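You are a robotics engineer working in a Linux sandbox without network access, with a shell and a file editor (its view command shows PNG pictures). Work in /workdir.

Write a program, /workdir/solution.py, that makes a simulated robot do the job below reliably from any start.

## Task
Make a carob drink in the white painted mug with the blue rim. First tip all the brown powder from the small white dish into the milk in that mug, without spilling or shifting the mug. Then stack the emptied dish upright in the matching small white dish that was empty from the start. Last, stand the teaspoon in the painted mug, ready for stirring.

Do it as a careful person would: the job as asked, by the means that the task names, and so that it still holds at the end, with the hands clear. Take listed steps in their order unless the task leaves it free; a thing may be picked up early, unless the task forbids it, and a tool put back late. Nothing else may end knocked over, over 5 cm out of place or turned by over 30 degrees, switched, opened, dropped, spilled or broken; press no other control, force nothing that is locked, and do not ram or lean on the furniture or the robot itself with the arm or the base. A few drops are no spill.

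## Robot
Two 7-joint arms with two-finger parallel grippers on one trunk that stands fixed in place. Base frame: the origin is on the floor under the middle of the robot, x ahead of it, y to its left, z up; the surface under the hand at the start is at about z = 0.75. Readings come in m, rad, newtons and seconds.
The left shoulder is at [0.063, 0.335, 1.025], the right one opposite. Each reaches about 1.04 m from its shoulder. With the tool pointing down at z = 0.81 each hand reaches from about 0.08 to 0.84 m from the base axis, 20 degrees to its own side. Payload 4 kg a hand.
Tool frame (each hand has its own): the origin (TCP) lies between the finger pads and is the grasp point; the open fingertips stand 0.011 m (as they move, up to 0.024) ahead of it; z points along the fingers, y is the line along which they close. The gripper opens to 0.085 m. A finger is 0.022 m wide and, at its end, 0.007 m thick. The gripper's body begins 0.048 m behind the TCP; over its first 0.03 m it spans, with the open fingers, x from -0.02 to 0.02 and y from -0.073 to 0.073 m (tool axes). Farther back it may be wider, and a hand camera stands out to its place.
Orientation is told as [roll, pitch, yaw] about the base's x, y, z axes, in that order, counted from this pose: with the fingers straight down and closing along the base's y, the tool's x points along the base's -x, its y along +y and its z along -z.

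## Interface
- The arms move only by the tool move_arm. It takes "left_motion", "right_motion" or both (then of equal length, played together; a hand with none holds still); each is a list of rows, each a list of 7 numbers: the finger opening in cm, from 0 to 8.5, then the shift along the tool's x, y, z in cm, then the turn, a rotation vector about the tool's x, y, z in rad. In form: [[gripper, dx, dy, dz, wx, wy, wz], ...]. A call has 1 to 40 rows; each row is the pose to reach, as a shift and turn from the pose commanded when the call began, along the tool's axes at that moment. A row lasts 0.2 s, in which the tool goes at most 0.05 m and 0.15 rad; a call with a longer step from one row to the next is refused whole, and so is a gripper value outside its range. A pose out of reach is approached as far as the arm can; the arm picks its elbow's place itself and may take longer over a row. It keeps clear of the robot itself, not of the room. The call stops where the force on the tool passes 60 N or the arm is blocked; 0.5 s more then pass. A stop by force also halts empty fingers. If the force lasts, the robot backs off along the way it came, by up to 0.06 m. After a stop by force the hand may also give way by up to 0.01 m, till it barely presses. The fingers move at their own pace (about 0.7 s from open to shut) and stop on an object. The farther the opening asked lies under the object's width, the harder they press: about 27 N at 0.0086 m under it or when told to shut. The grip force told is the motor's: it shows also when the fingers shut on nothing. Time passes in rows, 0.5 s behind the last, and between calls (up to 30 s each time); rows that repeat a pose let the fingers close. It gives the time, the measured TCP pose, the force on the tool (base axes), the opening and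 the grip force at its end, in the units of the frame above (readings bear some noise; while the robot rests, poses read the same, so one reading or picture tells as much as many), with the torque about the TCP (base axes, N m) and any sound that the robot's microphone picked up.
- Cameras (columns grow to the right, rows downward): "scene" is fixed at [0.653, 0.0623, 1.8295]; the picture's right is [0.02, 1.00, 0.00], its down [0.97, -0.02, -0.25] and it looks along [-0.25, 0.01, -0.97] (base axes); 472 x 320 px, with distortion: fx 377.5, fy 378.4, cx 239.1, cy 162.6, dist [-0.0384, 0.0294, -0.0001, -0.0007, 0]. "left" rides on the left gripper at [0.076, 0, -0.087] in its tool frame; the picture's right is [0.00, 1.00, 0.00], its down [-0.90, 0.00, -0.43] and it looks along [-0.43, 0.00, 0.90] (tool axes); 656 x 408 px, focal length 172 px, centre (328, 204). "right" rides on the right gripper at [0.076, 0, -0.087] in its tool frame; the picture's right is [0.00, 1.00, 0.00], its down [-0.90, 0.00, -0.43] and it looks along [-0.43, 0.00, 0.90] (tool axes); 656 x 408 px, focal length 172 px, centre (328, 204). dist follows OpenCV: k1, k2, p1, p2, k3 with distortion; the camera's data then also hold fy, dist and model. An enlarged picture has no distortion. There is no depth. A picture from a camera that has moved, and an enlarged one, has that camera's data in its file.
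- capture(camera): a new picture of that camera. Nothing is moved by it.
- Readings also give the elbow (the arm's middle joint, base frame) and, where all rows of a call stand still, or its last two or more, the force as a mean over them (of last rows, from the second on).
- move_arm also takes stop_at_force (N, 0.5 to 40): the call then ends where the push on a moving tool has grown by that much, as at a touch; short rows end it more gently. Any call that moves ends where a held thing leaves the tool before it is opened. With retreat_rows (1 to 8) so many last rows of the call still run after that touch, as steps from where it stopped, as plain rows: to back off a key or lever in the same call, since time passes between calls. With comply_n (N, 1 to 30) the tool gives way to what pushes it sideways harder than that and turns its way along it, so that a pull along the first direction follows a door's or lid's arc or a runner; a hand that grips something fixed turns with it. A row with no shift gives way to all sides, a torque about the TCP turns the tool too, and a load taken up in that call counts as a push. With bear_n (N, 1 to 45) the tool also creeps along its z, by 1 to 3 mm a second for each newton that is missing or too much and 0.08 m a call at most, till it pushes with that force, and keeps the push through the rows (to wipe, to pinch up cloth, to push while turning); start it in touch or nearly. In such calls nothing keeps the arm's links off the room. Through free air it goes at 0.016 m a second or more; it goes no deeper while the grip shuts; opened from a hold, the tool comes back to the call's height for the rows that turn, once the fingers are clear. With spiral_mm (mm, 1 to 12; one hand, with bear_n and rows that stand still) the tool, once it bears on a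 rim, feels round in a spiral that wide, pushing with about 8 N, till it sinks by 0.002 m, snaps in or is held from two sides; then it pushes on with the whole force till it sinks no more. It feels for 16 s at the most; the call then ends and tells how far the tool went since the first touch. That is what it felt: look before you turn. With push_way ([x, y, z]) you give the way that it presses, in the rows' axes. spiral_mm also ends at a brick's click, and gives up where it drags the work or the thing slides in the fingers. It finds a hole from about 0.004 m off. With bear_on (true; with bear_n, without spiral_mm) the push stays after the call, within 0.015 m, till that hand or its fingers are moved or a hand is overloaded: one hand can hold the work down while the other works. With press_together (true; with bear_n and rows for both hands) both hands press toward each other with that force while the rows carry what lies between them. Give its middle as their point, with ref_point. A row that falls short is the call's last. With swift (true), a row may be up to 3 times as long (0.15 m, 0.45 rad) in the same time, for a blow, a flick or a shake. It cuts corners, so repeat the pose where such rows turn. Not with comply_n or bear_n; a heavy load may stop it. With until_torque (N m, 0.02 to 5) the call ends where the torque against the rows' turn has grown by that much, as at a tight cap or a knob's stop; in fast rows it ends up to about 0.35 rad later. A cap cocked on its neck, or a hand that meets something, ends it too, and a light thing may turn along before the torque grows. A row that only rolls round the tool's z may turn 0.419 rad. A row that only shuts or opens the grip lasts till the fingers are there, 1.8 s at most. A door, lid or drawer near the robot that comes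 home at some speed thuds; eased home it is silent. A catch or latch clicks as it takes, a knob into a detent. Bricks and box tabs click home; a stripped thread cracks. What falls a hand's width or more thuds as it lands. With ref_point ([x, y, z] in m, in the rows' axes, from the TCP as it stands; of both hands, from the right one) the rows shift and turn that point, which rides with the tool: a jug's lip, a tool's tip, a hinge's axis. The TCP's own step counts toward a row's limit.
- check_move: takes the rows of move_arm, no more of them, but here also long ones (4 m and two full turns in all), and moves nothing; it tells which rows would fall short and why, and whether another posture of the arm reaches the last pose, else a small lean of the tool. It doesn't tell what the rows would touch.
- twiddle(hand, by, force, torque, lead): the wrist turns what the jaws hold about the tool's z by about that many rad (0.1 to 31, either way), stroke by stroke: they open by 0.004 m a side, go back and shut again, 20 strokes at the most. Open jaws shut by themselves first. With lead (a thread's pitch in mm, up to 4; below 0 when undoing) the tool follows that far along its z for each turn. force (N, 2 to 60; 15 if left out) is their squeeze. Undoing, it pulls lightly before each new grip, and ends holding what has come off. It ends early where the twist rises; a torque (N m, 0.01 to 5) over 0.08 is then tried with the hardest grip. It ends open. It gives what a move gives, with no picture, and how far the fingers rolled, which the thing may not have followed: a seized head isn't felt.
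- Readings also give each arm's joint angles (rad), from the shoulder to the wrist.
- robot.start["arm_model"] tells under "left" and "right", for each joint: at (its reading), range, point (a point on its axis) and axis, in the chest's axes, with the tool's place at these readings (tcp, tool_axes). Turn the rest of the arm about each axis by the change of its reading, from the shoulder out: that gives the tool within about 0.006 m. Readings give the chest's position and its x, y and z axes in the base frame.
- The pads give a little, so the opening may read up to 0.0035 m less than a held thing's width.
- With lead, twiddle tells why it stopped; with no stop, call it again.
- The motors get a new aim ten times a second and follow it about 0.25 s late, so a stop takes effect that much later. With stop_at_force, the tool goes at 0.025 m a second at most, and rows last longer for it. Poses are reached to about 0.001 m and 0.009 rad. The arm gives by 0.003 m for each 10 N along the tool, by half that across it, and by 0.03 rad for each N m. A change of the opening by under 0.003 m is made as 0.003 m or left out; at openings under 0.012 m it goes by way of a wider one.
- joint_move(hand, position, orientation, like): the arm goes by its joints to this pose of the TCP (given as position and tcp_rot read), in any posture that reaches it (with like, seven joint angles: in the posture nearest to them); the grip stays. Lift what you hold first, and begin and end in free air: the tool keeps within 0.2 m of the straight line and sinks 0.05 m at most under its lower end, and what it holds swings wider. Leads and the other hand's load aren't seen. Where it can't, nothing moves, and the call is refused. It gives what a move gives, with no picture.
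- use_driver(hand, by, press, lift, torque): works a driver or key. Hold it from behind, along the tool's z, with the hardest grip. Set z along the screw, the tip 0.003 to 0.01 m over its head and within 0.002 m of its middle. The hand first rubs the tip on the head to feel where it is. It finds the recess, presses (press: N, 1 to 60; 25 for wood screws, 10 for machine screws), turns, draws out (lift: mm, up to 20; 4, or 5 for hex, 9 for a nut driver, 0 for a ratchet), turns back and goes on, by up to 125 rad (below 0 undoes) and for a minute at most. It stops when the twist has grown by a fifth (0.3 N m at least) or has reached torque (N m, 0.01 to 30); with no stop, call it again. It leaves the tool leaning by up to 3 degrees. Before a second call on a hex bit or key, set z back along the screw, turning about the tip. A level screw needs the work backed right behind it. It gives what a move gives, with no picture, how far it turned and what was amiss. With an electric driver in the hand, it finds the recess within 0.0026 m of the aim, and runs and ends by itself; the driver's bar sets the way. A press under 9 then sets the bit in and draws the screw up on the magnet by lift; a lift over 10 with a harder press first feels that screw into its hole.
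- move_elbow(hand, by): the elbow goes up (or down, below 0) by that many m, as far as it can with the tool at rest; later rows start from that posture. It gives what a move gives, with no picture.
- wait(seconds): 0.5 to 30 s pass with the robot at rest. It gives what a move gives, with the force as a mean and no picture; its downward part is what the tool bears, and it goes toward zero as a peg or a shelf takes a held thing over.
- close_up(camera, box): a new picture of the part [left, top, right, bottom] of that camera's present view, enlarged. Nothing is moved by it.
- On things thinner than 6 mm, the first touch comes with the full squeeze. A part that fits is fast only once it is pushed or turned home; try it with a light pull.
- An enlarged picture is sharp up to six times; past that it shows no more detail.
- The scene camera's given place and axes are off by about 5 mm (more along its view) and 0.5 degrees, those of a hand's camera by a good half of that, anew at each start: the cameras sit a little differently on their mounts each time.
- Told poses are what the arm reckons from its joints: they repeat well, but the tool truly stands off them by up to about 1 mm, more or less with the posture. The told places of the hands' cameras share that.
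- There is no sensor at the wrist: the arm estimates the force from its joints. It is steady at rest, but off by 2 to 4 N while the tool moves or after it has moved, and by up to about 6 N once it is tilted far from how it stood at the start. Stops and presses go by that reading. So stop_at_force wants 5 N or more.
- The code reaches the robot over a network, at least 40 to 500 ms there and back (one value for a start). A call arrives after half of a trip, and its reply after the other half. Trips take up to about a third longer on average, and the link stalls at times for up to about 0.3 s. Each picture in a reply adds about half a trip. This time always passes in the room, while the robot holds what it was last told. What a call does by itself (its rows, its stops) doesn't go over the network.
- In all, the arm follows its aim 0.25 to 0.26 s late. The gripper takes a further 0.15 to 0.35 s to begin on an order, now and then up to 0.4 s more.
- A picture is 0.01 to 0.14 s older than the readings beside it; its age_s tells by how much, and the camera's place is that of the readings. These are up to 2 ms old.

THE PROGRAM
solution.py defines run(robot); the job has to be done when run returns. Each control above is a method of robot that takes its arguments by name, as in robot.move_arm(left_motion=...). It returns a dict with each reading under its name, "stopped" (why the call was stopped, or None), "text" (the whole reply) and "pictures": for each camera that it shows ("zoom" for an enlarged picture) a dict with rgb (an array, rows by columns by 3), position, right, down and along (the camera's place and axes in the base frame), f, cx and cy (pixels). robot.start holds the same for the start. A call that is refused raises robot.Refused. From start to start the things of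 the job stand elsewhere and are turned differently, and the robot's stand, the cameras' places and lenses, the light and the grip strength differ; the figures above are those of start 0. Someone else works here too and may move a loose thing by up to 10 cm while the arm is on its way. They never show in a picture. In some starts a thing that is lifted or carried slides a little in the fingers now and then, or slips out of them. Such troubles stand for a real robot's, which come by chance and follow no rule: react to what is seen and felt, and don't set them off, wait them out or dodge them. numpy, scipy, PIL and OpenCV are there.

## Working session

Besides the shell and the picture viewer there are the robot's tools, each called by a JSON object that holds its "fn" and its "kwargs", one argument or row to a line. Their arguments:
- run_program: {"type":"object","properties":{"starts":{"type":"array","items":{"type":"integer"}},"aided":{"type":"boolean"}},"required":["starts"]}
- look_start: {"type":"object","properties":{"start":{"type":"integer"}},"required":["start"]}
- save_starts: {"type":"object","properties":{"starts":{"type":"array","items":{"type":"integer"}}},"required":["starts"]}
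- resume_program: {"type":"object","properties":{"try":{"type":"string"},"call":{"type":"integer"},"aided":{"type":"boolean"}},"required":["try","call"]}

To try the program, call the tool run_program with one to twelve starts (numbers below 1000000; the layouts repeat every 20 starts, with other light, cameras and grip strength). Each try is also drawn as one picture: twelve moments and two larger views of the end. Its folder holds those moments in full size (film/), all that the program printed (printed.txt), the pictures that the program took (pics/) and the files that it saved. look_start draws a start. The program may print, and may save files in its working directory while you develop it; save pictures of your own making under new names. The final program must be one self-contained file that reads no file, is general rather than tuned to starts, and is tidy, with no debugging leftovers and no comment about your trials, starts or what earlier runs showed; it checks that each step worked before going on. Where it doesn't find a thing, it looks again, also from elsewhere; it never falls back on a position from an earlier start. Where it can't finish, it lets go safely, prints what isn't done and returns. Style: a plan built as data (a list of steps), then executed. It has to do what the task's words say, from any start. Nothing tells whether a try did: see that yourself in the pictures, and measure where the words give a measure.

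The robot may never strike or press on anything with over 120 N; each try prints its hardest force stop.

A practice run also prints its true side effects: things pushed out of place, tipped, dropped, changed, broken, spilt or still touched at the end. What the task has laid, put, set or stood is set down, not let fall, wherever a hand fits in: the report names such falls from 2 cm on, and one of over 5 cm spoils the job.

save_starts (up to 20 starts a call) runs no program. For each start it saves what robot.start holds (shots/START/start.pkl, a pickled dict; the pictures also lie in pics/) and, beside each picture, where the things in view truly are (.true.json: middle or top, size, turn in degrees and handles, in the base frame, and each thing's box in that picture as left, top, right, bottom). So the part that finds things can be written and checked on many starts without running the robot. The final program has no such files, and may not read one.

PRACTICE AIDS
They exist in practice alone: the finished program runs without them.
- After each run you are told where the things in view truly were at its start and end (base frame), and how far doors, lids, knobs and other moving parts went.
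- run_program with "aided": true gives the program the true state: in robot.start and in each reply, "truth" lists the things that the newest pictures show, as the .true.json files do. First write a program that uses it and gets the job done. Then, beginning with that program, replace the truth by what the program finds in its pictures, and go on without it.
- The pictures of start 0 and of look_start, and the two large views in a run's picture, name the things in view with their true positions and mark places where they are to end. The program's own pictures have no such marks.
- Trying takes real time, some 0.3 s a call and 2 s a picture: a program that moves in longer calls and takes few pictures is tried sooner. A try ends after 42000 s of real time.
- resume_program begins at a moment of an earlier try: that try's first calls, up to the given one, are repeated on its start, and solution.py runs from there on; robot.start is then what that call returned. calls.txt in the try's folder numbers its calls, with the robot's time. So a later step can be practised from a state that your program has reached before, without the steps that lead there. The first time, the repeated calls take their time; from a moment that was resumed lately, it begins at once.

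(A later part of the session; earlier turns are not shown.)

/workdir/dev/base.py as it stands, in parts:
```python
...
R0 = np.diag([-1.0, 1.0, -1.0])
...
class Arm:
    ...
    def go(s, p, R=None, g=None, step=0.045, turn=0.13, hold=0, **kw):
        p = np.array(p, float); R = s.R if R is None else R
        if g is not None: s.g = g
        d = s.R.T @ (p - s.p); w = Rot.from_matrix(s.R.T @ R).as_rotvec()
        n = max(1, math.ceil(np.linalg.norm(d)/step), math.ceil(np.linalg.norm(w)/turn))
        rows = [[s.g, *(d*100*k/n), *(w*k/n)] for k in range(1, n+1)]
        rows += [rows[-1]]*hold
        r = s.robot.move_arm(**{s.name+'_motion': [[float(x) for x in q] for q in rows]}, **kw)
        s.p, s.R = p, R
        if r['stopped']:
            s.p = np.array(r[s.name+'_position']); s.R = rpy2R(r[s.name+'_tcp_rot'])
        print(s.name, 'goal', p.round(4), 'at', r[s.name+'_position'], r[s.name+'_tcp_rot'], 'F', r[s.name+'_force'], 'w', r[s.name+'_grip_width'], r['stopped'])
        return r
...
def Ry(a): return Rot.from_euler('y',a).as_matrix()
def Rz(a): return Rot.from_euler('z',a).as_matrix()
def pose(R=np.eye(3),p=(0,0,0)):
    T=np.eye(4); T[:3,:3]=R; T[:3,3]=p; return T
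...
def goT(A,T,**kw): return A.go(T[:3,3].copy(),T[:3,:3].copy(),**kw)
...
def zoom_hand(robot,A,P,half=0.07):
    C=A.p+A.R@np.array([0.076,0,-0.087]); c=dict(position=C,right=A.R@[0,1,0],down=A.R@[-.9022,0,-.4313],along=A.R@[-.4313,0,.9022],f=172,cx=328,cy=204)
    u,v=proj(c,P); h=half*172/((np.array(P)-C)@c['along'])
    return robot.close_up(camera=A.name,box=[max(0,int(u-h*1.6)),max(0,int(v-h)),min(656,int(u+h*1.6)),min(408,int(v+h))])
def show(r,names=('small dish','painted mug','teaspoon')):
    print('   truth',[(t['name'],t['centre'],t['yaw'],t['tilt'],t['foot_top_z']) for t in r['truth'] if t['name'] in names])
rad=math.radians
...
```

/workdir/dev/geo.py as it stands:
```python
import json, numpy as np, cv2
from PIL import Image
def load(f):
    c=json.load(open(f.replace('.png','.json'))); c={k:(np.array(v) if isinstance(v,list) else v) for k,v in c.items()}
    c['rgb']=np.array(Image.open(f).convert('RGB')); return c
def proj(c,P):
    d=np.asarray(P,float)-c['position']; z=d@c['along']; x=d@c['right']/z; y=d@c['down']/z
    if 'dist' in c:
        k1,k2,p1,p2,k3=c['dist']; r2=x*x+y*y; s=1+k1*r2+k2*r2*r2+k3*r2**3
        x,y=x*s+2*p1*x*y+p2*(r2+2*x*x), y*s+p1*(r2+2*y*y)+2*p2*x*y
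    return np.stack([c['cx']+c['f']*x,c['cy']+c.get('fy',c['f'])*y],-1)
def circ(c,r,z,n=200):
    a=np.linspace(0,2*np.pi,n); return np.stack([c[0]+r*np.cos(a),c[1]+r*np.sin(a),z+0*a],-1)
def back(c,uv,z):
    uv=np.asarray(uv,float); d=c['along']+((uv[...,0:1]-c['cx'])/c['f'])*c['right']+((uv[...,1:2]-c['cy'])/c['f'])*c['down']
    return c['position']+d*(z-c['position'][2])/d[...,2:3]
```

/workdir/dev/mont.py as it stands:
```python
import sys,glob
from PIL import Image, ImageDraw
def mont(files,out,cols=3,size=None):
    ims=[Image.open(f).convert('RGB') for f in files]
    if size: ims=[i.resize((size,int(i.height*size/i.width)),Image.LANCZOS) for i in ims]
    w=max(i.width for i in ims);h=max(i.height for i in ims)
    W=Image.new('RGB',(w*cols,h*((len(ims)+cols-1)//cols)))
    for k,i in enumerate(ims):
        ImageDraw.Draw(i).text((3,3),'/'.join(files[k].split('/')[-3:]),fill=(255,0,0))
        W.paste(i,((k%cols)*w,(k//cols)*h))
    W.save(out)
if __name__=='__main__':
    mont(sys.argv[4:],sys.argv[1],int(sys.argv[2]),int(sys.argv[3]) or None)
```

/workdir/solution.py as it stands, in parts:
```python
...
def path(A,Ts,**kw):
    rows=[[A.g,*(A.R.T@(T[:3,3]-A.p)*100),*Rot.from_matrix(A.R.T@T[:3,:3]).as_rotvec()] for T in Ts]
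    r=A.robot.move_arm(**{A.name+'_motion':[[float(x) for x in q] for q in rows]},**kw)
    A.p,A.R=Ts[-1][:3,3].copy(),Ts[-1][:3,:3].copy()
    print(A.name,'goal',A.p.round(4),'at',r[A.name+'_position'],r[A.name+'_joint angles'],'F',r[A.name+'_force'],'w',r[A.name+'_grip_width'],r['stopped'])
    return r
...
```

View /tmp/m.png

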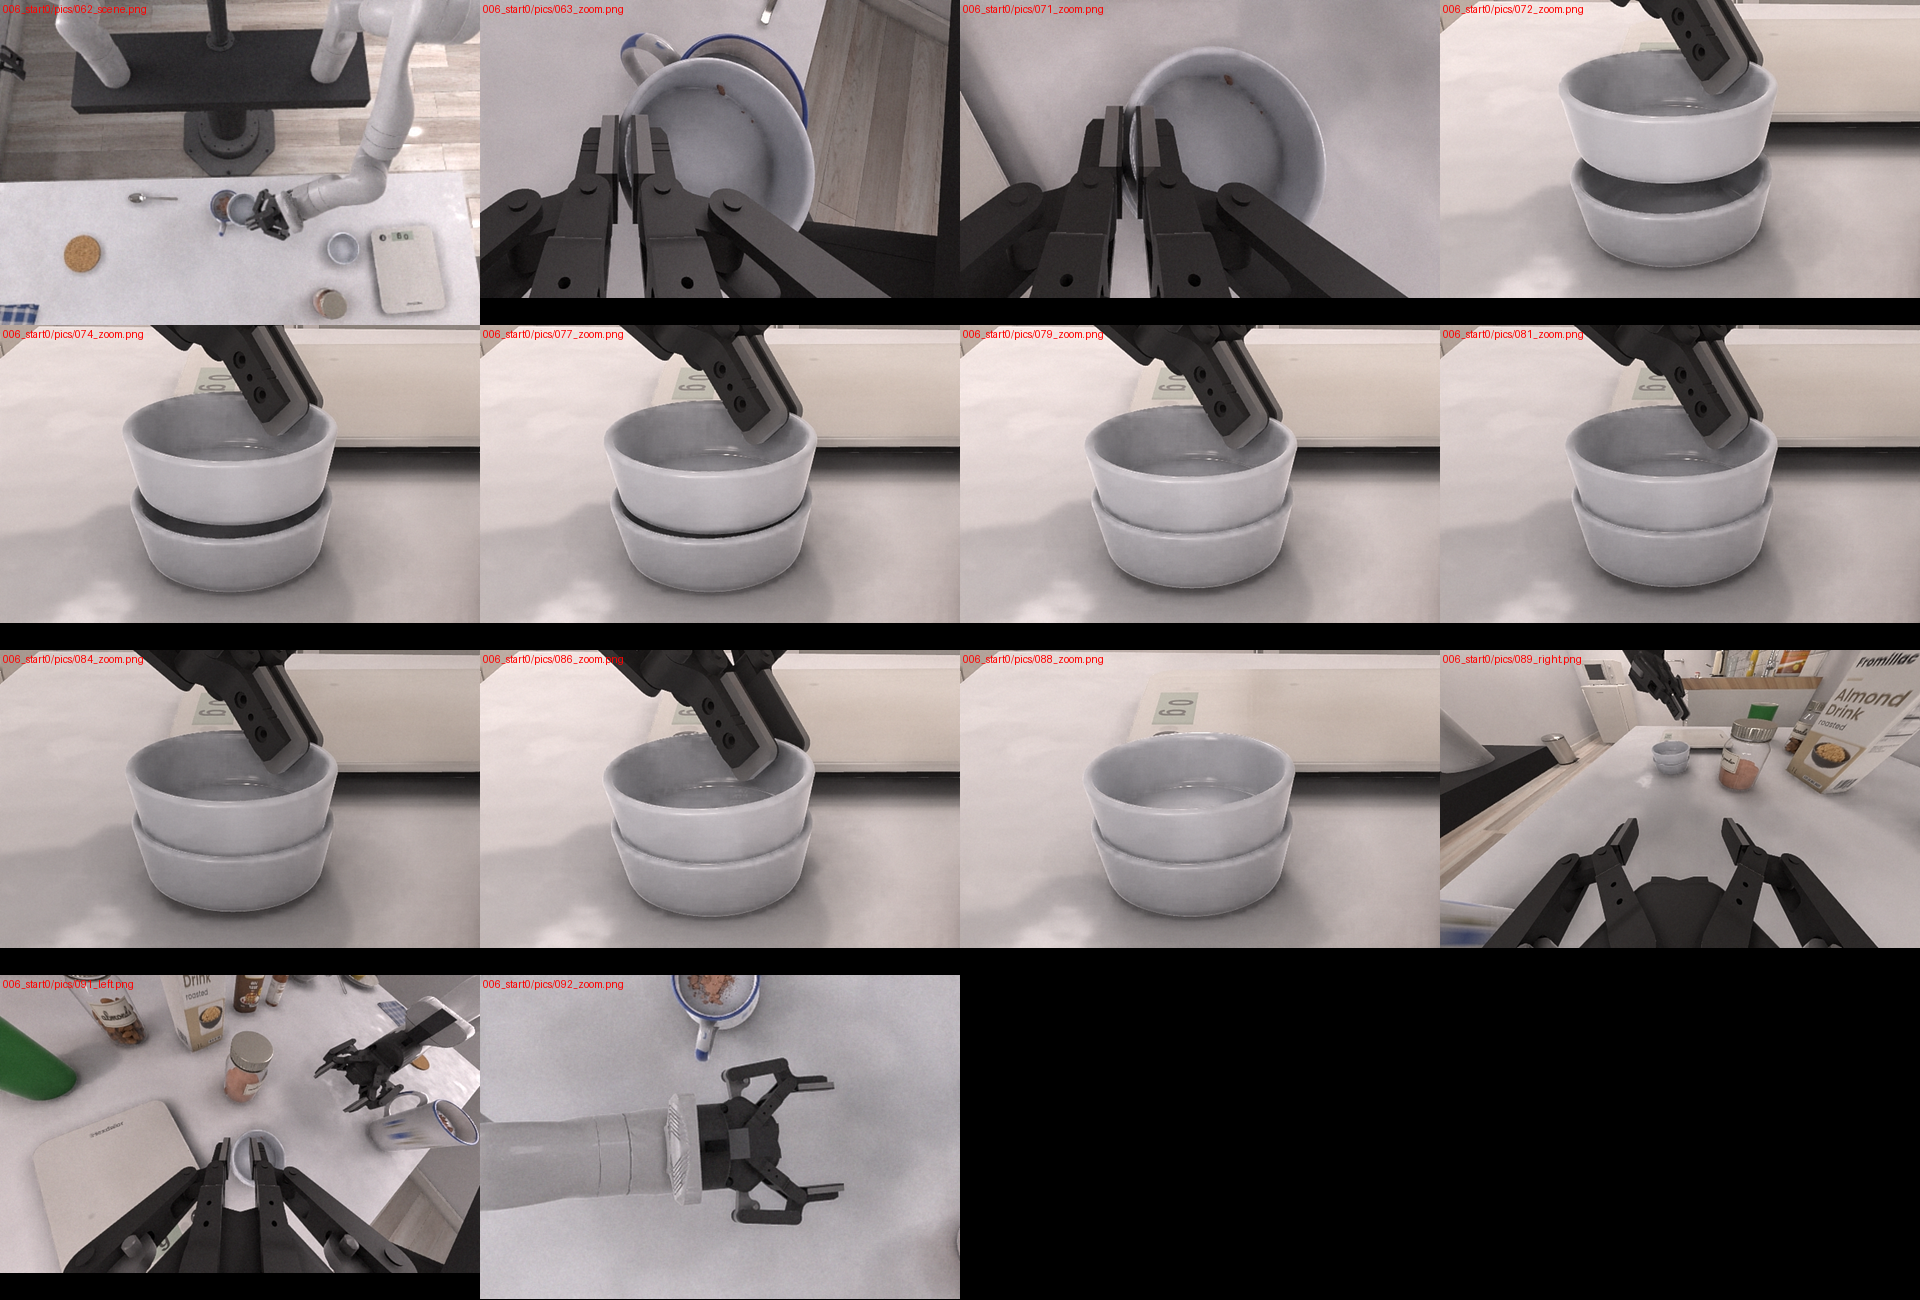

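```bash
cd /workdir; cat dev/base.py > solution.py; cat >> solution.py <<'EOF'
def run(robot):
    L = Arm(robot,'left'); Rr = Arm(robot,'right')
    mug=np.array([0.498,0.018,0.853])
    Rr.go([0.49,-0.2,0.83],R0)
    r=robot.capture(camera='right'); t=[t for t in r['truth'] if t['name']=='teaspoon'][0]; print(t)
    c=np.array([*t['centre'][:2],0.75]); yaw=rad(t['yaw'])
    Rr.go(c+[-0.05,0,0.10],Ry(-0.8)@R0)
    Rr.go(c+[-0.06,0,0.03],Ry(-0.8)@R0)
    zoom_hand(robot,Rr,c,0.055)
    Rr.go(c+[0.076,0,0.10],R0)
    zoom_hand(robot,Rr,c,0.055)
    a=rad(20); R=Ry(-a)@Rz(math.pi)@R0
    G=pose(R,np.array([-0.06,0,0.002])-R@np.array([-0.011,0,0.024]))@pose(Rz(math.pi))
    S=pose(Rz(yaw),c); up=lambda T,h: pose(p=(0,0,h))@T
    goT(Rr,up(S@G,0.05),g=3.0)
    L.go([0.55,0.1,1.0],Rz(1.5)@R0); L.go([0.65,-0.05,0.98],Rz(0.9)@Ry(0.9)@R0); L.go([0.62,-0.09,0.82],Rz(0.9)@Ry(1.1)@R0)
    for h in [0.004,0.002,0,-0.001,-0.002,-0.003]:
        r=goT(Rr,up(S@G,h),step=0.01,hold=2)
    goT(Rr,S@G)
    zoom_hand(robot,L,c+[0,0,0.02],0.06)
    goT(Rr,S@G,g=0)
    show(zoom_hand(robot,L,c+[0,0,0.02],0.06),['teaspoon'])
    goT(Rr,up(S@G,0.05),step=0.01)
    show(zoom_hand(robot,L,c+[0,0,0.07],0.06),['teaspoon']); robot.capture(camera='right')
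    L.go([0.65,-0.05,1.0]); L.go([0.55,0.22,1.0],Rz(1.5)@Ry(1.0)@R0); L.go([0.52,0.2,0.90])
    goT(Rr,up(S@G,0.27))
    def P(h,lean=rad(0),back=0.0,psi=rad(-110)):
        Rw=Rz(psi)@Ry(math.pi/2-lean); tip=np.array([0.07,0,0.012])
        return pose(Rw,np.array([mug[0],mug[1],0.75+h])+back*Rz(psi)[:,0]-Rw@tip)@G
    goT(Rr,P(0.13,rad(10)),step=0.03,turn=0.1)
    show(robot.capture(camera='left'),['teaspoon']); robot.capture(camera='right')
    goT(Rr,P(0.04,rad(20),0.008),step=0.015)
    r=goT(Rr,P(0.0,rad(20),0.008),step=0.002,stop_at_force=5)
    print(P(0.0,rad(20),0.008)[:3,3])
    show(robot.capture(camera='left'),['teaspoon','painted mug']); robot.capture(camera='right')
    Rr.go(Rr.p,g=3,hold=3)
    show(robot.capture(camera='left'),['teaspoon','painted mug'])
    Rr.go(Rr.p-0.06*Rr.R[:,2],step=0.015)
    show(robot.capture(camera='left'),['teaspoon','painted mug']); robot.capture(camera='right')
EOF
```

```text
(no output)
```

{"fn": "run_program", "kwargs": {
  "starts": [0],
  "aided": true
}}

```text
start 0: the program ran to its end; ended at 61 s after 40 calls; force stops 0; side effects: none; picture: runs/007_start0/film.png
truly, at the start (base frame, m): small dish middle [0.659, 0.037, 0.763], turned -174.0 degrees; painted mug middle [0.516, 0.014, 0.801], turned -12.0 degrees; small dish middle [0.61, 0.329, 0.763], turned -108.0 degrees; teaspoon middle [0.458, -0.193, 0.757], turned -92.0 degrees
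truly, at the end (base frame, m): small dish middle [0.659, 0.037, 0.763], turned -174.0 degrees; painted mug middle [0.516, 0.014, 0.801], turned -12.0 degrees; small dish middle [0.61, 0.329, 0.763], turned -108.0 degrees; lid middle [0.747, 0.275, 0.849], turned -75.0 degrees; carob jar middle [0.747, 0.275, 0.801], turned -75.0 degrees; kitchen scale tare button middle [0.584, 0.44, 0.769], slid to -0.0 (shut 0.0, open 0.002); coaster middle [0.607, -0.385, 0.753], turned -78.0 degrees
truly, parts that move: kitchen scale tare button slides from 0 (shut) to 2 (open) mm: -0 at the start, -0 to -0 on the way, -0 at the end; syrup bottle flip lid turns from 0 (shut) to 150 (open) degrees: -0 at the start, -0 to -0 on the way, -0 at the end
 [-0.222, -0.346, -1.531] F [1.4, 0.7, -0.2] w 0.0305 None
right goal [ 0.46   -0.1352  0.7773] at [0.4895, -0.1364, 0.8269] [-0.222, -0.346, -1.531] F [1.5, 0.5, -0.6] w 0.0305 None
right goal [ 0.46   -0.1352  0.7763] at [0.4894, -0.1362, 0.8259] [-0.222, -0.346, -1.531] F [1.3, 0.4, -0.7] w 0.0305 None
right goal [ 0.46   -0.1352  0.7753] at [0.4886, -0.136, 0.825] [-0.222, -0.346, -1.531] F [0.9, 0.7, -0.3] w 0.0305 None
right goal [ 0.46   -0.1352  0.7783] at [0.4894, -0.136, 0.8276] [-0.221, -0.344, -1.531] F [1.7, 0.8, -0.9] w 0.0305 None
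right goal [ 0.46   -0.1352  0.7783] at [0.4892, -0.136, 0.8274] [-0.222, -0.346, -1.531] F [1.8, 0.7, -0.8] w 0.0 None
   truth [('teaspoon', [0.458, -0.193, 0.757], -92.0, 0, [0.75, 0.764])]
right goal [ 0.46   -0.1352  0.8283] at [0.5, -0.1365, 0.8769] [-0.22, -0.344, -1.531] F [0.6, 0.1, -0.5] w 0.0 None
   truth [('teaspoon', [0.458, -0.193, 0.757], -92.0, 0, [0.75, 0.764])]
left goal [ 0.65 -0.05  1.  ] at [0.5516, 0.0879, 1.0039] [0.004, 0.218, 1.487] F [-1.6, -0.3, 1.2] w 0.0851 None
left goal [0.55 0.22 1.  ] at [0.314, 0.2027, 1.1204] [-0.459, 0.194, 1.808] F [-0.5, -1.6, 1.3] w 0.0851 None
left goal [0.52 0.2  0.9 ] at [0.3076, 0.2587, 1.0296] [-0.456, 0.192, 1.806] F [-0.9, -1.7, 1.4] w 0.0851 None
right goal [ 0.46   -0.1352  1.0483] at [0.5404, -0.1368, 1.0713] [-0.221, -0.344, -1.53] F [1.5, 1.0, 0.1] w 0.0 None
right goal [0.5001 0.0238 1.0088] at [0.5723, 0.0219, 1.024] [-0.332, 0.944, -2.202] F [-1.7, -1.9, 0.5] w 0.0 None
   truth [('teaspoon', [0.458, -0.193, 0.757], -92.0, 0, [0.75, 0.764])]
right goal [0.505  0.0372 0.9157] at [0.558, 0.036, 0.9321] [-0.271, 0.786, -2.119] F [-2.2, -1.8, 0.6] w 0.0 None
right goal [0.505  0.0372 0.8757] at [0.5496, 0.0357, 0.8933] [-0.271, 0.786, -2.119] F [-1.0, -2.5, 0.5] w 0.0 None
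[0.50497852 0.03717331 0.87574025]
   truth [('painted mug', [0.516, 0.014, 0.801], -12.0, 0, [0.75, 0.853]), ('teaspoon', [0.458, -0.193, 0.757], -92.0, 0, [0.75, 0.764])]
right goal [0.505  0.0372 0.8757] at [0.5495, 0.0358, 0.8932] [-0.271, 0.786, -2.119] F [-1.0, -2.5, 0.5] w 0.03 None
   truth [('painted mug', [0.516, 0.014, 0.801], -12.0, 0, [0.75, 0.853]), ('teaspoon', [0.458, -0.193, 0.757], -92.0, 0, [0.75, 0.764])]
right goal [ 0.4893 -0.006   0.9143] at [0.5418, -0.0073, 0.934] [-0.271, 0.786, -2.119] F [-2.3, -2.0, 0.3] w 0.03 None
   truth [('painted mug', [0.516, 0.014, 0.801], -12.0, 0, [0.75, 0.853]), ('teaspoon', [0.458, -0.193, 0.757], -92.0, 0, [0.75, 0.764])]
```

```bash
cd /workdir; head -22 runs/007_start0/printed.txt;  python3 dev/mont.py /tmp/m.png 4 480 $(ls runs/007_start0/pics/*.png | tail -13)
```

```text
right goal [ 0.49 -0.2   0.83] at [0.4903, -0.1996, 0.8295] [0.0, -0.003, 0.002] F [0.1, 1.2, -0.2] w 0.0851 None
{'name': 'teaspoon', 'centre': [0.458, -0.193, 0.757], 'size': [0.14, 0.029, 0.014], 'yaw': -92.0, 'tilt': 0, 'foot_top_z': [0.75, 0.764], 'handles': [[0.459, -0.174, 0.757]]}
right goal [ 0.408 -0.193  0.85 ] at [0.4299, -0.1941, 0.8454] [-0.002, -0.594, 0.004] F [1.3, -0.4, 1.4] w 0.0851 None
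right goal [ 0.398 -0.193  0.78 ] at [0.4292, -0.194, 0.8423] [-0.003, -0.594, 0.005] F [1.0, -0.2, 1.7] w 0.0851 None
right goal [ 0.534 -0.193  0.85 ] at [0.5764, -0.1943, 0.8824] [0.002, 0.211, 0.0] F [-0.7, -0.1, -1.9] w 0.0851 None
right goal [ 0.46   -0.1352  0.8283] at [0.4995, -0.136, 0.8763] [-0.22, -0.347, -1.534] F [1.6, 0.5, 0.3] w 0.0305 None
left goal [0.55 0.1  1.  ] at [0.5495, 0.0997, 1.0005] [0.0, -0.002, 1.499] F [0.6, 0.3, -0.3] w 0.0851 None
left goal [ 0.65 -0.05  0.98] at [0.5523, 0.0973, 0.9996] [0.009, 0.016, 1.491] F [0.9, -1.7, 0.8] w 0.0851 None
left goal [ 0.62 -0.09  0.82] at [0.56, 0.1886, 0.8592] [0.003, 0.221, 1.492] F [-1.0, 0.4, -0.6] w 0.0851 None
right goal [ 0.46   -0.1352  0.7823] at [0.4904, -0.1364, 0.8316] [-0.222, -0.346, -1.531] F [1.6, -0.3, 0.4] w 0.0305 None
right goal [ 0.46   -0.1352  0.7803] at [0.4895, -0.1363, 0.8297] [-0.222, -0.346, -1.531] F [0.8, 0.6, 0.3] w 0.0305 None
right goal [ 0.46   -0.1352  0.7783] at [0.4896, -0.1364, 0.8278] [-0.222, -0.346, -1.531] F [1.4, 0.7, -0.2] w 0.0305 None
right goal [ 0.46   -0.1352  0.7773] at [0.4895, -0.1364, 0.8269] [-0.222, -0.346, -1.531] F [1.5, 0.5, -0.6] w 0.0305 None
right goal [ 0.46   -0.1352  0.7763] at [0.4894, -0.1362, 0.8259] [-0.222, -0.346, -1.531] F [1.3, 0.4, -0.7] w 0.0305 None
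right goal [ 0.46   -0.1352  0.7753] at [0.4886, -0.136, 0.825] [-0.222, -0.346, -1.531] F [0.9, 0.7, -0.3] w 0.0305 None
right goal [ 0.46   -0.1352  0.7783] at [0.4894, -0.136, 0.8276] [-0.221, -0.344, -1.531] F [1.7, 0.8, -0.9] w 0.0305 None
right goal [ 0.46   -0.1352  0.7783] at [0.4892, -0.136, 0.8274] [-0.222, -0.346, -1.531] F [1.8, 0.7, -0.8] w 0.0 None
   truth [('teaspoon', [0.458, -0.193, 0.757], -92.0, 0, [0.75, 0.764])]
right goal [ 0.46   -0.1352  0.8283] at [0.5, -0.1365, 0.8769] [-0.22, -0.344, -1.531] F [0.6, 0.1, -0.5] w 0.0 None
   truth [('teaspoon', [0.458, -0.193, 0.757], -92.0, 0, [0.75, 0.764])]
left goal [ 0.65 -0.05  1.  ] at [0.5516, 0.0879, 1.0039] [0.004, 0.218, 1.487] F [-1.6, -0.3, 1.2] w 0.0851 None
left goal [0.55 0.22 1.  ] at [0.314, 0.2027, 1.1204] [-0.459, 0.194, 1.808] F [-0.5, -1.6, 1.3] w 0.0851 None
```

View /tmp/m.png

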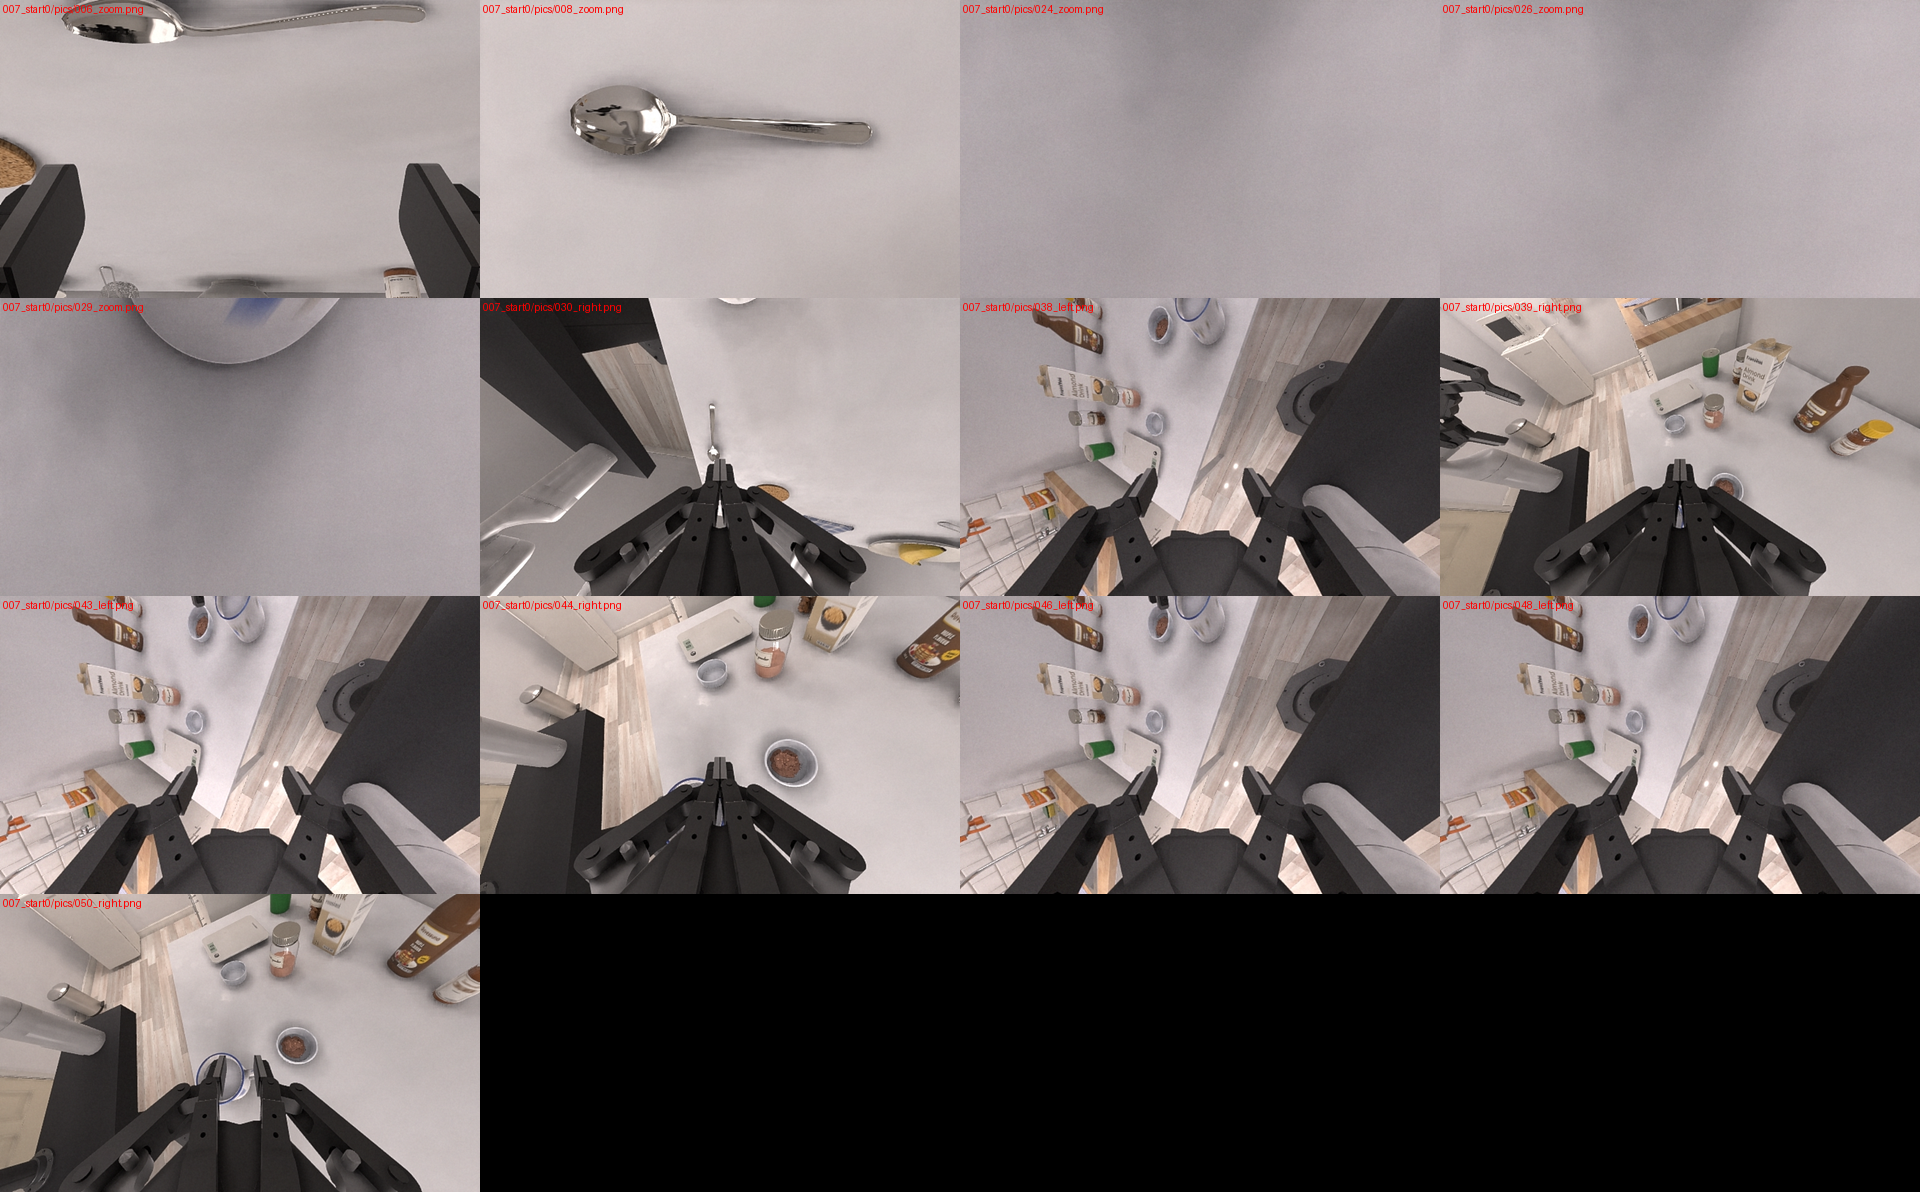

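```bash
cd /workdir; python3 - <<'EOF'
s=open('dev/base.py').read()
s=s.replace("""        if r['stopped']:
""","""        extra=[l for l in r['text'].split('\\n') if not l.startswith(('left_','right_','time_s','chest','left joints','right joints'))]
        if extra: print('EXTRA',extra)
        if r['stopped'] or np.linalg.norm(p-r[s.name+'_position'])>0.006:
""")
s=s.replace("r[s.name+'_tcp_rot'], 'F'","r[s.name+'_joint angles'], 'F'")
open('dev/base.py','w').write(s)
EOF
cat dev/base.py > solution.py; cat >> solution.py <<'EOF'
def run(robot):
    L = Arm(robot,'left'); Rr = Arm(robot,'right')
    t=[t for t in robot.start['truth'] if t['name']=='painted mug'][0]
    mug=np.array([*t['centre'][:2],0.853])-0.0185*Rz(rad(t['yaw']))[:,0]
    Rr.go([0.70,-0.25,0.83],R0)
    r=robot.capture(camera='right'); t=[t for t in r['truth'] if t['name']=='teaspoon'][0]; print(t)
    c=np.array([*t['centre'][:2],0.75]); yaw=rad(t['yaw'])
    Y=Rz(yaw-math.pi/2)
    Rr.go(c+Y@[-0.03,0,0.10],Y@Ry(-0.8)@R0)
    Rr.go(c+Y@[-0.04,0,0.03],Y@Ry(-0.8)@R0)
    show(zoom_hand(robot,Rr,c,0.055),['teaspoon'])
    Rr.go(c+Y@[0.076,0,0.10],Y@R0)
    r=zoom_hand(robot,Rr,c,0.055); t=[t for t in r['truth'] if t['name']=='teaspoon'][0]; print(t)
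    c=np.array([*t['centre'][:2],0.75]); yaw=rad(t['yaw'])
    a=rad(20); R=Ry(-a)@Rz(math.pi)@R0
    G=pose(R,np.array([-0.06,0,0.002])-R@np.array([-0.011,0,0.024]))
    S=pose(Rz(yaw),c); up=lambda T,h: pose(p=(0,0,h))@T
    goT(Rr,up(S@G,0.05),g=3.0)
    for h in [0.004,0.002,0,-0.001,-0.002,-0.003,-0.004,-0.005,-0.006]:
        r=goT(Rr,up(S@G,h),step=0.01,hold=2)
        if r['right_force'][2]>7: break
    goT(Rr,S@G)
    robot.capture(camera='right')
    goT(Rr,S@G,g=0)
    goT(Rr,up(S@G,0.05),step=0.01)
    show(robot.capture(camera='right'),['teaspoon'])
    L.go([0.55,0.3,1.0],Rz(1.5)@R0); L.go([0.55,0.3,0.93],Rz(1.5)@Ry(1.2)@R0)
    goT(Rr,up(S@G,0.25))
    def P(h,lean=rad(0),back=0.0,psi=rad(-170)):
        Rw=Rz(psi)@Ry(math.pi/2-lean); tip=np.array([0.07,0,0.012])
        return pose(Rw,np.array([mug[0],mug[1],0.75+h])+back*Rz(psi)[:,0]-Rw@tip)@G
    goT(Rr,P(0.13,rad(10)),step=0.03,turn=0.1)
    show(zoom_hand(robot,L,mug+[0,0,0.07],0.1),['teaspoon']); robot.capture(camera='right')
    goT(Rr,P(0.04,rad(20),0.008),step=0.015)
    r=goT(Rr,P(0.0,rad(20),0.008),step=0.002,stop_at_force=5)
    print(P(0.0,rad(20),0.008)[:3,3])
    show(zoom_hand(robot,L,mug,0.07),['teaspoon','painted mug']); robot.capture(camera='right')
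    Rr.go(Rr.p,g=3,hold=3)
    show(zoom_hand(robot,L,mug,0.07),['teaspoon','painted mug'])
    Rr.go(Rr.p-0.06*Rr.R[:,2],step=0.015)
    show(zoom_hand(robot,L,mug,0.07),['teaspoon','painted mug']); robot.capture(camera='right')
EOF
```

```text
(no output)
```

{"fn": "run_program", "kwargs": {
  "starts": [13],
  "aided": true
}}

```text
start 13: the program ran to its end; ended at 58 s after 37 calls; force stops 0; side effects: none; picture: runs/008_start13/film.png
truly, at the start (base frame, m): small dish middle [0.687, 0.103, 0.763], turned 51.0 degrees; painted mug middle [0.528, 0.117, 0.801], turned 66.0 degrees; small dish middle [0.816, 0.172, 0.763], turned -93.0 degrees; teaspoon middle [0.614, -0.25, 0.757], turned 106.0 degrees
truly, at the end (base frame, m): small dish middle [0.687, 0.103, 0.763], turned 51.0 degrees; painted mug middle [0.528, 0.117, 0.801], turned 66.0 degrees; small dish middle [0.816, 0.172, 0.763], turned -93.0 degrees; teaspoon middle [0.614, -0.25, 0.757], turned 106.0 degrees; lid middle [0.935, 0.264, 0.849], turned -75.0 degrees; kitchen scale middle [0.855, 0.489, 0.759], turned -87.0 degrees; carob jar middle [0.935, 0.264, 0.801], turned -75.0 degrees
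truly, parts that move: kitchen scale tare button slides from 0 (shut) to 2 (open) mm: -0 at the start, -0 to -0 on the way, -0 at the end
723] at [0.6299, -0.3047, 0.7758] [-0.452, 1.124, -0.726, 1.201, 0.349, 1.096, 1.714] F [-3.7, -0.2, 5.9] w 0.03 None
right goal [ 0.63   -0.3056  0.7783] at [0.6299, -0.3049, 0.7789] [-0.454, 1.117, -0.728, 1.203, 0.347, 1.1, 1.714] F [-2.1, 1.0, -0.2] w 0.0295 None
right goal [ 0.63   -0.3056  0.7783] at [0.6299, -0.3049, 0.7789] [-0.454, 1.117, -0.728, 1.203, 0.347, 1.098, 1.714] F [-2.6, 0.4, 0.4] w 0.0 None
EXTRA ['stopped in row 2 (right hand): the held thing left the tool; the commanded pose is now the measured one']
right goal [ 0.63   -0.3056  0.8283] at [0.63, -0.3055, 0.7931] [-0.457, 1.096, -0.735, 1.197, 0.339, 1.122, 1.712] F [-1.3, 1.3, 1.1] w 0.0 stopped in row 2 (right hand): the held thing left the tool; the commanded pose is now the measured one
   truth [('teaspoon', [0.614, -0.25, 0.757], 106.0, 0, [0.75, 0.764])]
left goal [0.55 0.3  1.  ] at [0.5507, 0.3, 1.0002] [0.213, 0.471, 0.246, 1.398, -0.117, 1.286, 1.681] F [0.2, -0.3, 0.0] w 0.0852 None
left goal [0.55 0.3  0.93] at [0.5501, 0.2989, 0.9303] [-0.504, 0.974, -0.066, 1.375, -0.895, 1.627, 2.457] F [1.4, 2.4, -0.7] w 0.0852 None
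right goal [ 0.63   -0.3056  1.0283] at [0.6304, -0.3054, 1.0276] [-0.396, 0.867, -0.789, 0.82, 0.227, 1.662, 1.676] F [-0.6, -0.3, -0.7] w 0.0 None
right goal [0.5265 0.1012 1.0088] at [0.5273, 0.1005, 1.0086] [0.712, 0.607, -0.55, 1.81, 1.73, 1.033, 0.984] F [-1.3, 0.9, 0.4] w 0.0 None
   truth [('teaspoon', [0.614, -0.25, 0.757], 106.0, 0, [0.75, 0.764])]
right goal [0.5406 0.1036 0.9157] at [0.5406, 0.1034, 0.9163] [0.665, 0.745, -0.536, 1.756, 1.696, 0.918, 1.023] F [-1.6, 1.0, 0.8] w 0.0 None
right goal [0.5406 0.1036 0.8757] at [0.5406, 0.1036, 0.876] [0.686, 0.822, -0.503, 1.777, 1.796, 0.922, 0.904] F [-1.8, 0.8, 0.9] w 0.0 None
[0.54056921 0.10364249 0.87574025]
   truth [('painted mug', [0.528, 0.117, 0.801], 66.0, 0, [0.75, 0.853]), ('teaspoon', [0.614, -0.25, 0.757], 106.0, 0, [0.75, 0.764])]
right goal [0.5406 0.1036 0.8757] at [0.5408, 0.1035, 0.8765] [0.686, 0.82, -0.504, 1.777, 1.796, 0.922, 0.906] F [-1.8, 0.8, 1.0] w 0.03 None
   truth [('painted mug', [0.528, 0.117, 0.801], 66.0, 0, [0.75, 0.853]), ('teaspoon', [0.614, -0.25, 0.757], 106.0, 0, [0.75, 0.764])]
right goal [0.4953 0.0957 0.9143] at [0.4953, 0.0955, 0.9147] [0.723, 0.707, -0.545, 1.861, 1.695, 0.967, 0.918] F [-1.4, 0.5, 0.3] w 0.03 None
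   truth [('painted mug', [0.528, 0.117, 0.801], 66.0, 0, [0.75, 0.853]), ('teaspoon', [0.614, -0.25, 0.757], 106.0, 0, [0.75, 0.764])]
```

```bash
cd /workdir; head -19 runs/008_start13/printed.txt | cut -c1-200;  python3 dev/mont.py /tmp/m.png 4 480 $(ls runs/008_start13/pics/*.png | tail -11)
```

```text
right goal [ 0.7  -0.25  0.83] at [0.7003, -0.2495, 0.83] [-0.04, 1.042, -0.433, 0.93, 0.389, 1.241, 2.819] F [-0.7, 0.8, 2.0] w 0.0852 None
{'name': 'teaspoon', 'centre': [0.614, -0.25, 0.757], 'size': [0.14, 0.029, 0.014], 'yaw': 106.0, 'tilt': 0, 'foot_top_z': [0.75, 0.764], 'handles': [[0.619, -0.269, 0.757]]}
right goal [ 0.5852 -0.2583  0.85  ] at [0.5851, -0.2586, 0.8506] [0.368, 0.634, 0.463, 2.316, 0.641, -0.7, 2.63] F [-2.3, 0.2, 0.9] w 0.0852 None
right goal [ 0.5755 -0.261   0.78  ] at [0.5753, -0.2609, 0.7796] [0.365, 0.874, 0.468, 2.351, 0.504, -0.953, 2.723] F [0.2, 0.1, 1.7] w 0.0852 None
   truth [('teaspoon', [0.614, -0.25, 0.757], 106.0, 0, [0.75, 0.764])]
right goal [ 0.6871 -0.2291  0.85  ] at [0.6867, -0.2289, 0.8494] [-0.157, 1.103, -0.89, 0.965, 0.787, 1.365, 2.866] F [-1.0, 0.8, 1.4] w 0.0852 None
{'name': 'teaspoon', 'centre': [0.614, -0.25, 0.757], 'size': [0.14, 0.029, 0.014], 'yaw': 106.0, 'tilt': 0, 'foot_top_z': [0.75, 0.764], 'handles': [[0.619, -0.269, 0.757]]}
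right goal [ 0.63   -0.3056  0.8283] at [0.6294, -0.305, 0.8281] [-0.463, 1.049, -0.756, 1.178, 0.321, 1.185, 1.702] F [-1.7, -0.4, 0.0] w 0.0295 None
right goal [ 0.63   -0.3056  0.7823] at [0.63, -0.3059, 0.7824] [-0.456, 1.114, -0.73, 1.199, 0.346, 1.107, 1.714] F [-0.8, 0.3, 0.5] w 0.0295 None
right goal [ 0.63   -0.3056  0.7803] at [0.6301, -0.3056, 0.7803] [-0.456, 1.117, -0.73, 1.201, 0.347, 1.101, 1.714] F [-2.1, 0.4, 0.7] w 0.0295 None
right goal [ 0.63   -0.3056  0.7783] at [0.63, -0.3057, 0.7782] [-0.456, 1.119, -0.728, 1.201, 0.347, 1.1, 1.714] F [-2.5, 0.6, -0.7] w 0.0295 None
right goal [ 0.63   -0.3056  0.7773] at [0.6301, -0.3058, 0.7772] [-0.456, 1.121, -0.728, 1.201, 0.349, 1.098, 1.716] F [-2.4, -0.6, 0.4] w 0.0295 None
right goal [ 0.63   -0.3056  0.7763] at [0.6295, -0.3048, 0.7762] [-0.454, 1.122, -0.728, 1.204, 0.349, 1.094, 1.714] F [-2.7, -0.9, 0.4] w 0.0295 None
right goal [ 0.63   -0.3056  0.7753] at [0.6297, -0.3048, 0.7758] [-0.454, 1.122, -0.726, 1.204, 0.349, 1.093, 1.714] F [-2.1, -0.1, 1.0] w 0.0295 None
right goal [ 0.63   -0.3056  0.7743] at [0.6298, -0.3048, 0.7758] [-0.454, 1.122, -0.726, 1.201, 0.349, 1.094, 1.714] F [-2.3, 0.1, 2.2] w 0.03 None
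right goal [ 0.63   -0.3056  0.7733] at [0.6299, -0.3047, 0.7758] [-0.452, 1.124, -0.726, 1.201, 0.349, 1.096, 1.714] F [-3.0, 0.0, 4.0] w 0.03 None
right goal [ 0.63   -0.3056  0.7723] at [0.6299, -0.3047, 0.7758] [-0.452, 1.124, -0.726, 1.201, 0.349, 1.096, 1.714] F [-3.7, -0.2, 5.9] w 0.03 None
right goal [ 0.63   -0.3056  0.7783] at [0.6299, -0.3049, 0.7789] [-0.454, 1.117, -0.728, 1.203, 0.347, 1.1, 1.714] F [-2.1, 1.0, -0.2] w 0.0295 None
right goal [ 0.63   -0.3056  0.7783] at [0.6299, -0.3049, 0.7789] [-0.454, 1.117, -0.728, 1.203, 0.347, 1.098, 1.714] F [-2.6, 0.4, 0.4] w 0.0 None
```

View /tmp/m.png

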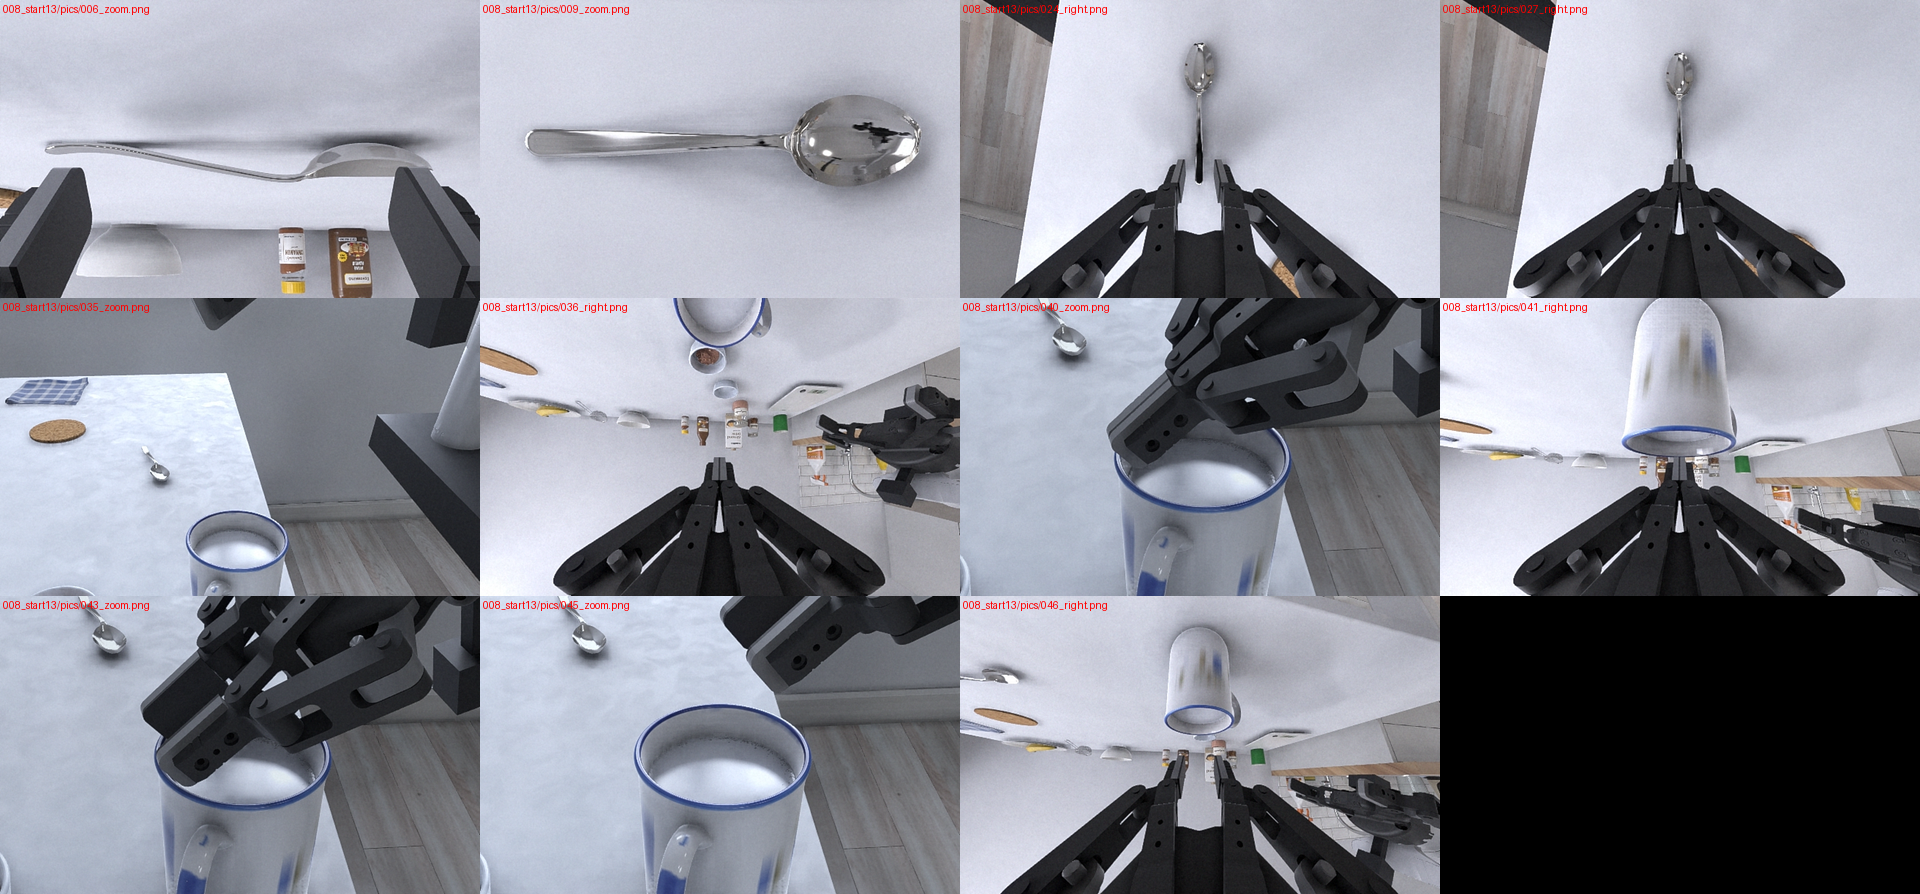

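```bash
cd /workdir; python3 - <<'EOF'
import sys; sys.path.insert(0,'dev')
from geo import *
c0=np.array([0.614,-0.25,0.75]); a=np.radians(106); ex=np.array([np.cos(a),np.sin(a),0]); ey=np.array([-ex[1],ex[0],0]); ez=np.array([0,0,1.])
out=[]
for f,e2,o in [('006',ez,0),('009',ey,0.008)]:
    c=load(f'runs/008_start13/pics/{f}_zoom.png')
    X,Z=np.meshgrid(np.arange(-0.08,0.08,0.0001),np.arange(0.02,-0.02,-0.0001))
    uv=proj(c,c0+X[...,None]*ex+Z[...,None]*e2+o*ez).astype(np.float32)-0.5
    im=cv2.remap(c['rgb'],uv[...,0],uv[...,1],cv2.INTER_CUBIC)
    im[::50,::3]=(255,0,0); im[::3,::100]=(255,0,0); out.append(im)
Image.fromarray(np.vstack(out)).save('/tmp/m2.png')
s=open('solution.py').read()
i=s.index('def run(robot)')
open('solution.py','w').write(s[:i]+'''def run(robot):
    L = Arm(robot,'left'); Rr = Arm(robot,'right')
    mug=np.array([0.528, 0.117,0.853])-0.0185*Rz(rad(66))[:,0]
    c=np.array([0.614,-0.25,0.75]); yaw=rad(106)
    a=rad(8); R=Ry(-a)@Rz(math.pi)@R0
    G=pose(R,np.array([-0.06,0,0.0])-R@np.array([-0.011,0,0.024]))
    S=pose(Rz(yaw),c); up=lambda T,h: pose(p=(0,0,h))@T
    goT(Rr,up(S@G,0.05),g=2.4)
    goT(Rr,up(S@G,0.005))
    r=goT(Rr,up(S@G,-0.006),step=0.0008,stop_at_force=5); print(r['text'][:200])
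    goT(Rr,pose(Rr.R,Rr.p+[0,0,0.0003]),hold=1)
    Rr.go(Rr.p,g=0)
    goT(Rr,up(S@G,0.05),step=0.01)
    show(robot.capture(camera='right'),['teaspoon'])
    L.go([0.55,0.3,1.0],Rz(1.5)@R0); L.go([0.55,0.3,0.93],Rz(1.5)@Ry(1.2)@R0)
    goT(Rr,up(S@G,0.25))
    def P(h,lean=rad(0),back=0.0,psi=rad(-135)):
        Rw=Rz(psi)@Ry(math.pi/2-lean); tip=np.array([0.07,0,0.010])
        return pose(Rw,np.array([mug[0],mug[1],0.75+h])+back*Rz(psi)[:,0]-Rw@tip)@G
    goT(Rr,P(0.13,rad(10)),step=0.03,turn=0.1)
    show(zoom_hand(robot,L,mug+[0,0,0.07],0.1),['teaspoon']); robot.capture(camera='right')
    goT(Rr,P(0.03,rad(15),0.015),step=0.015)
    r=goT(Rr,P(-0.005,rad(15),0.015),step=0.002,stop_at_force=5)
    print(P(0.0,rad(15),0.015)[:3,3])
    show(zoom_hand(robot,L,mug,0.07),['teaspoon','painted mug']); robot.capture(camera='right')
    Rr.go(Rr.p,g=3,hold=3)
    show(zoom_hand(robot,L,mug,0.07),['teaspoon','painted mug'])
    Rr.go(Rr.p-0.06*Rr.R[:,2],step=0.015)
    show(zoom_hand(robot,L,mug,0.07),['teaspoon','painted mug']); robot.capture(camera='right')
''')
EOF
sed -n 6,8p runs/008_start13/calls.txt
```

```text
6 10.8 s move_arm
7 10.9 s close_up
8 14.3 s move_arm
```

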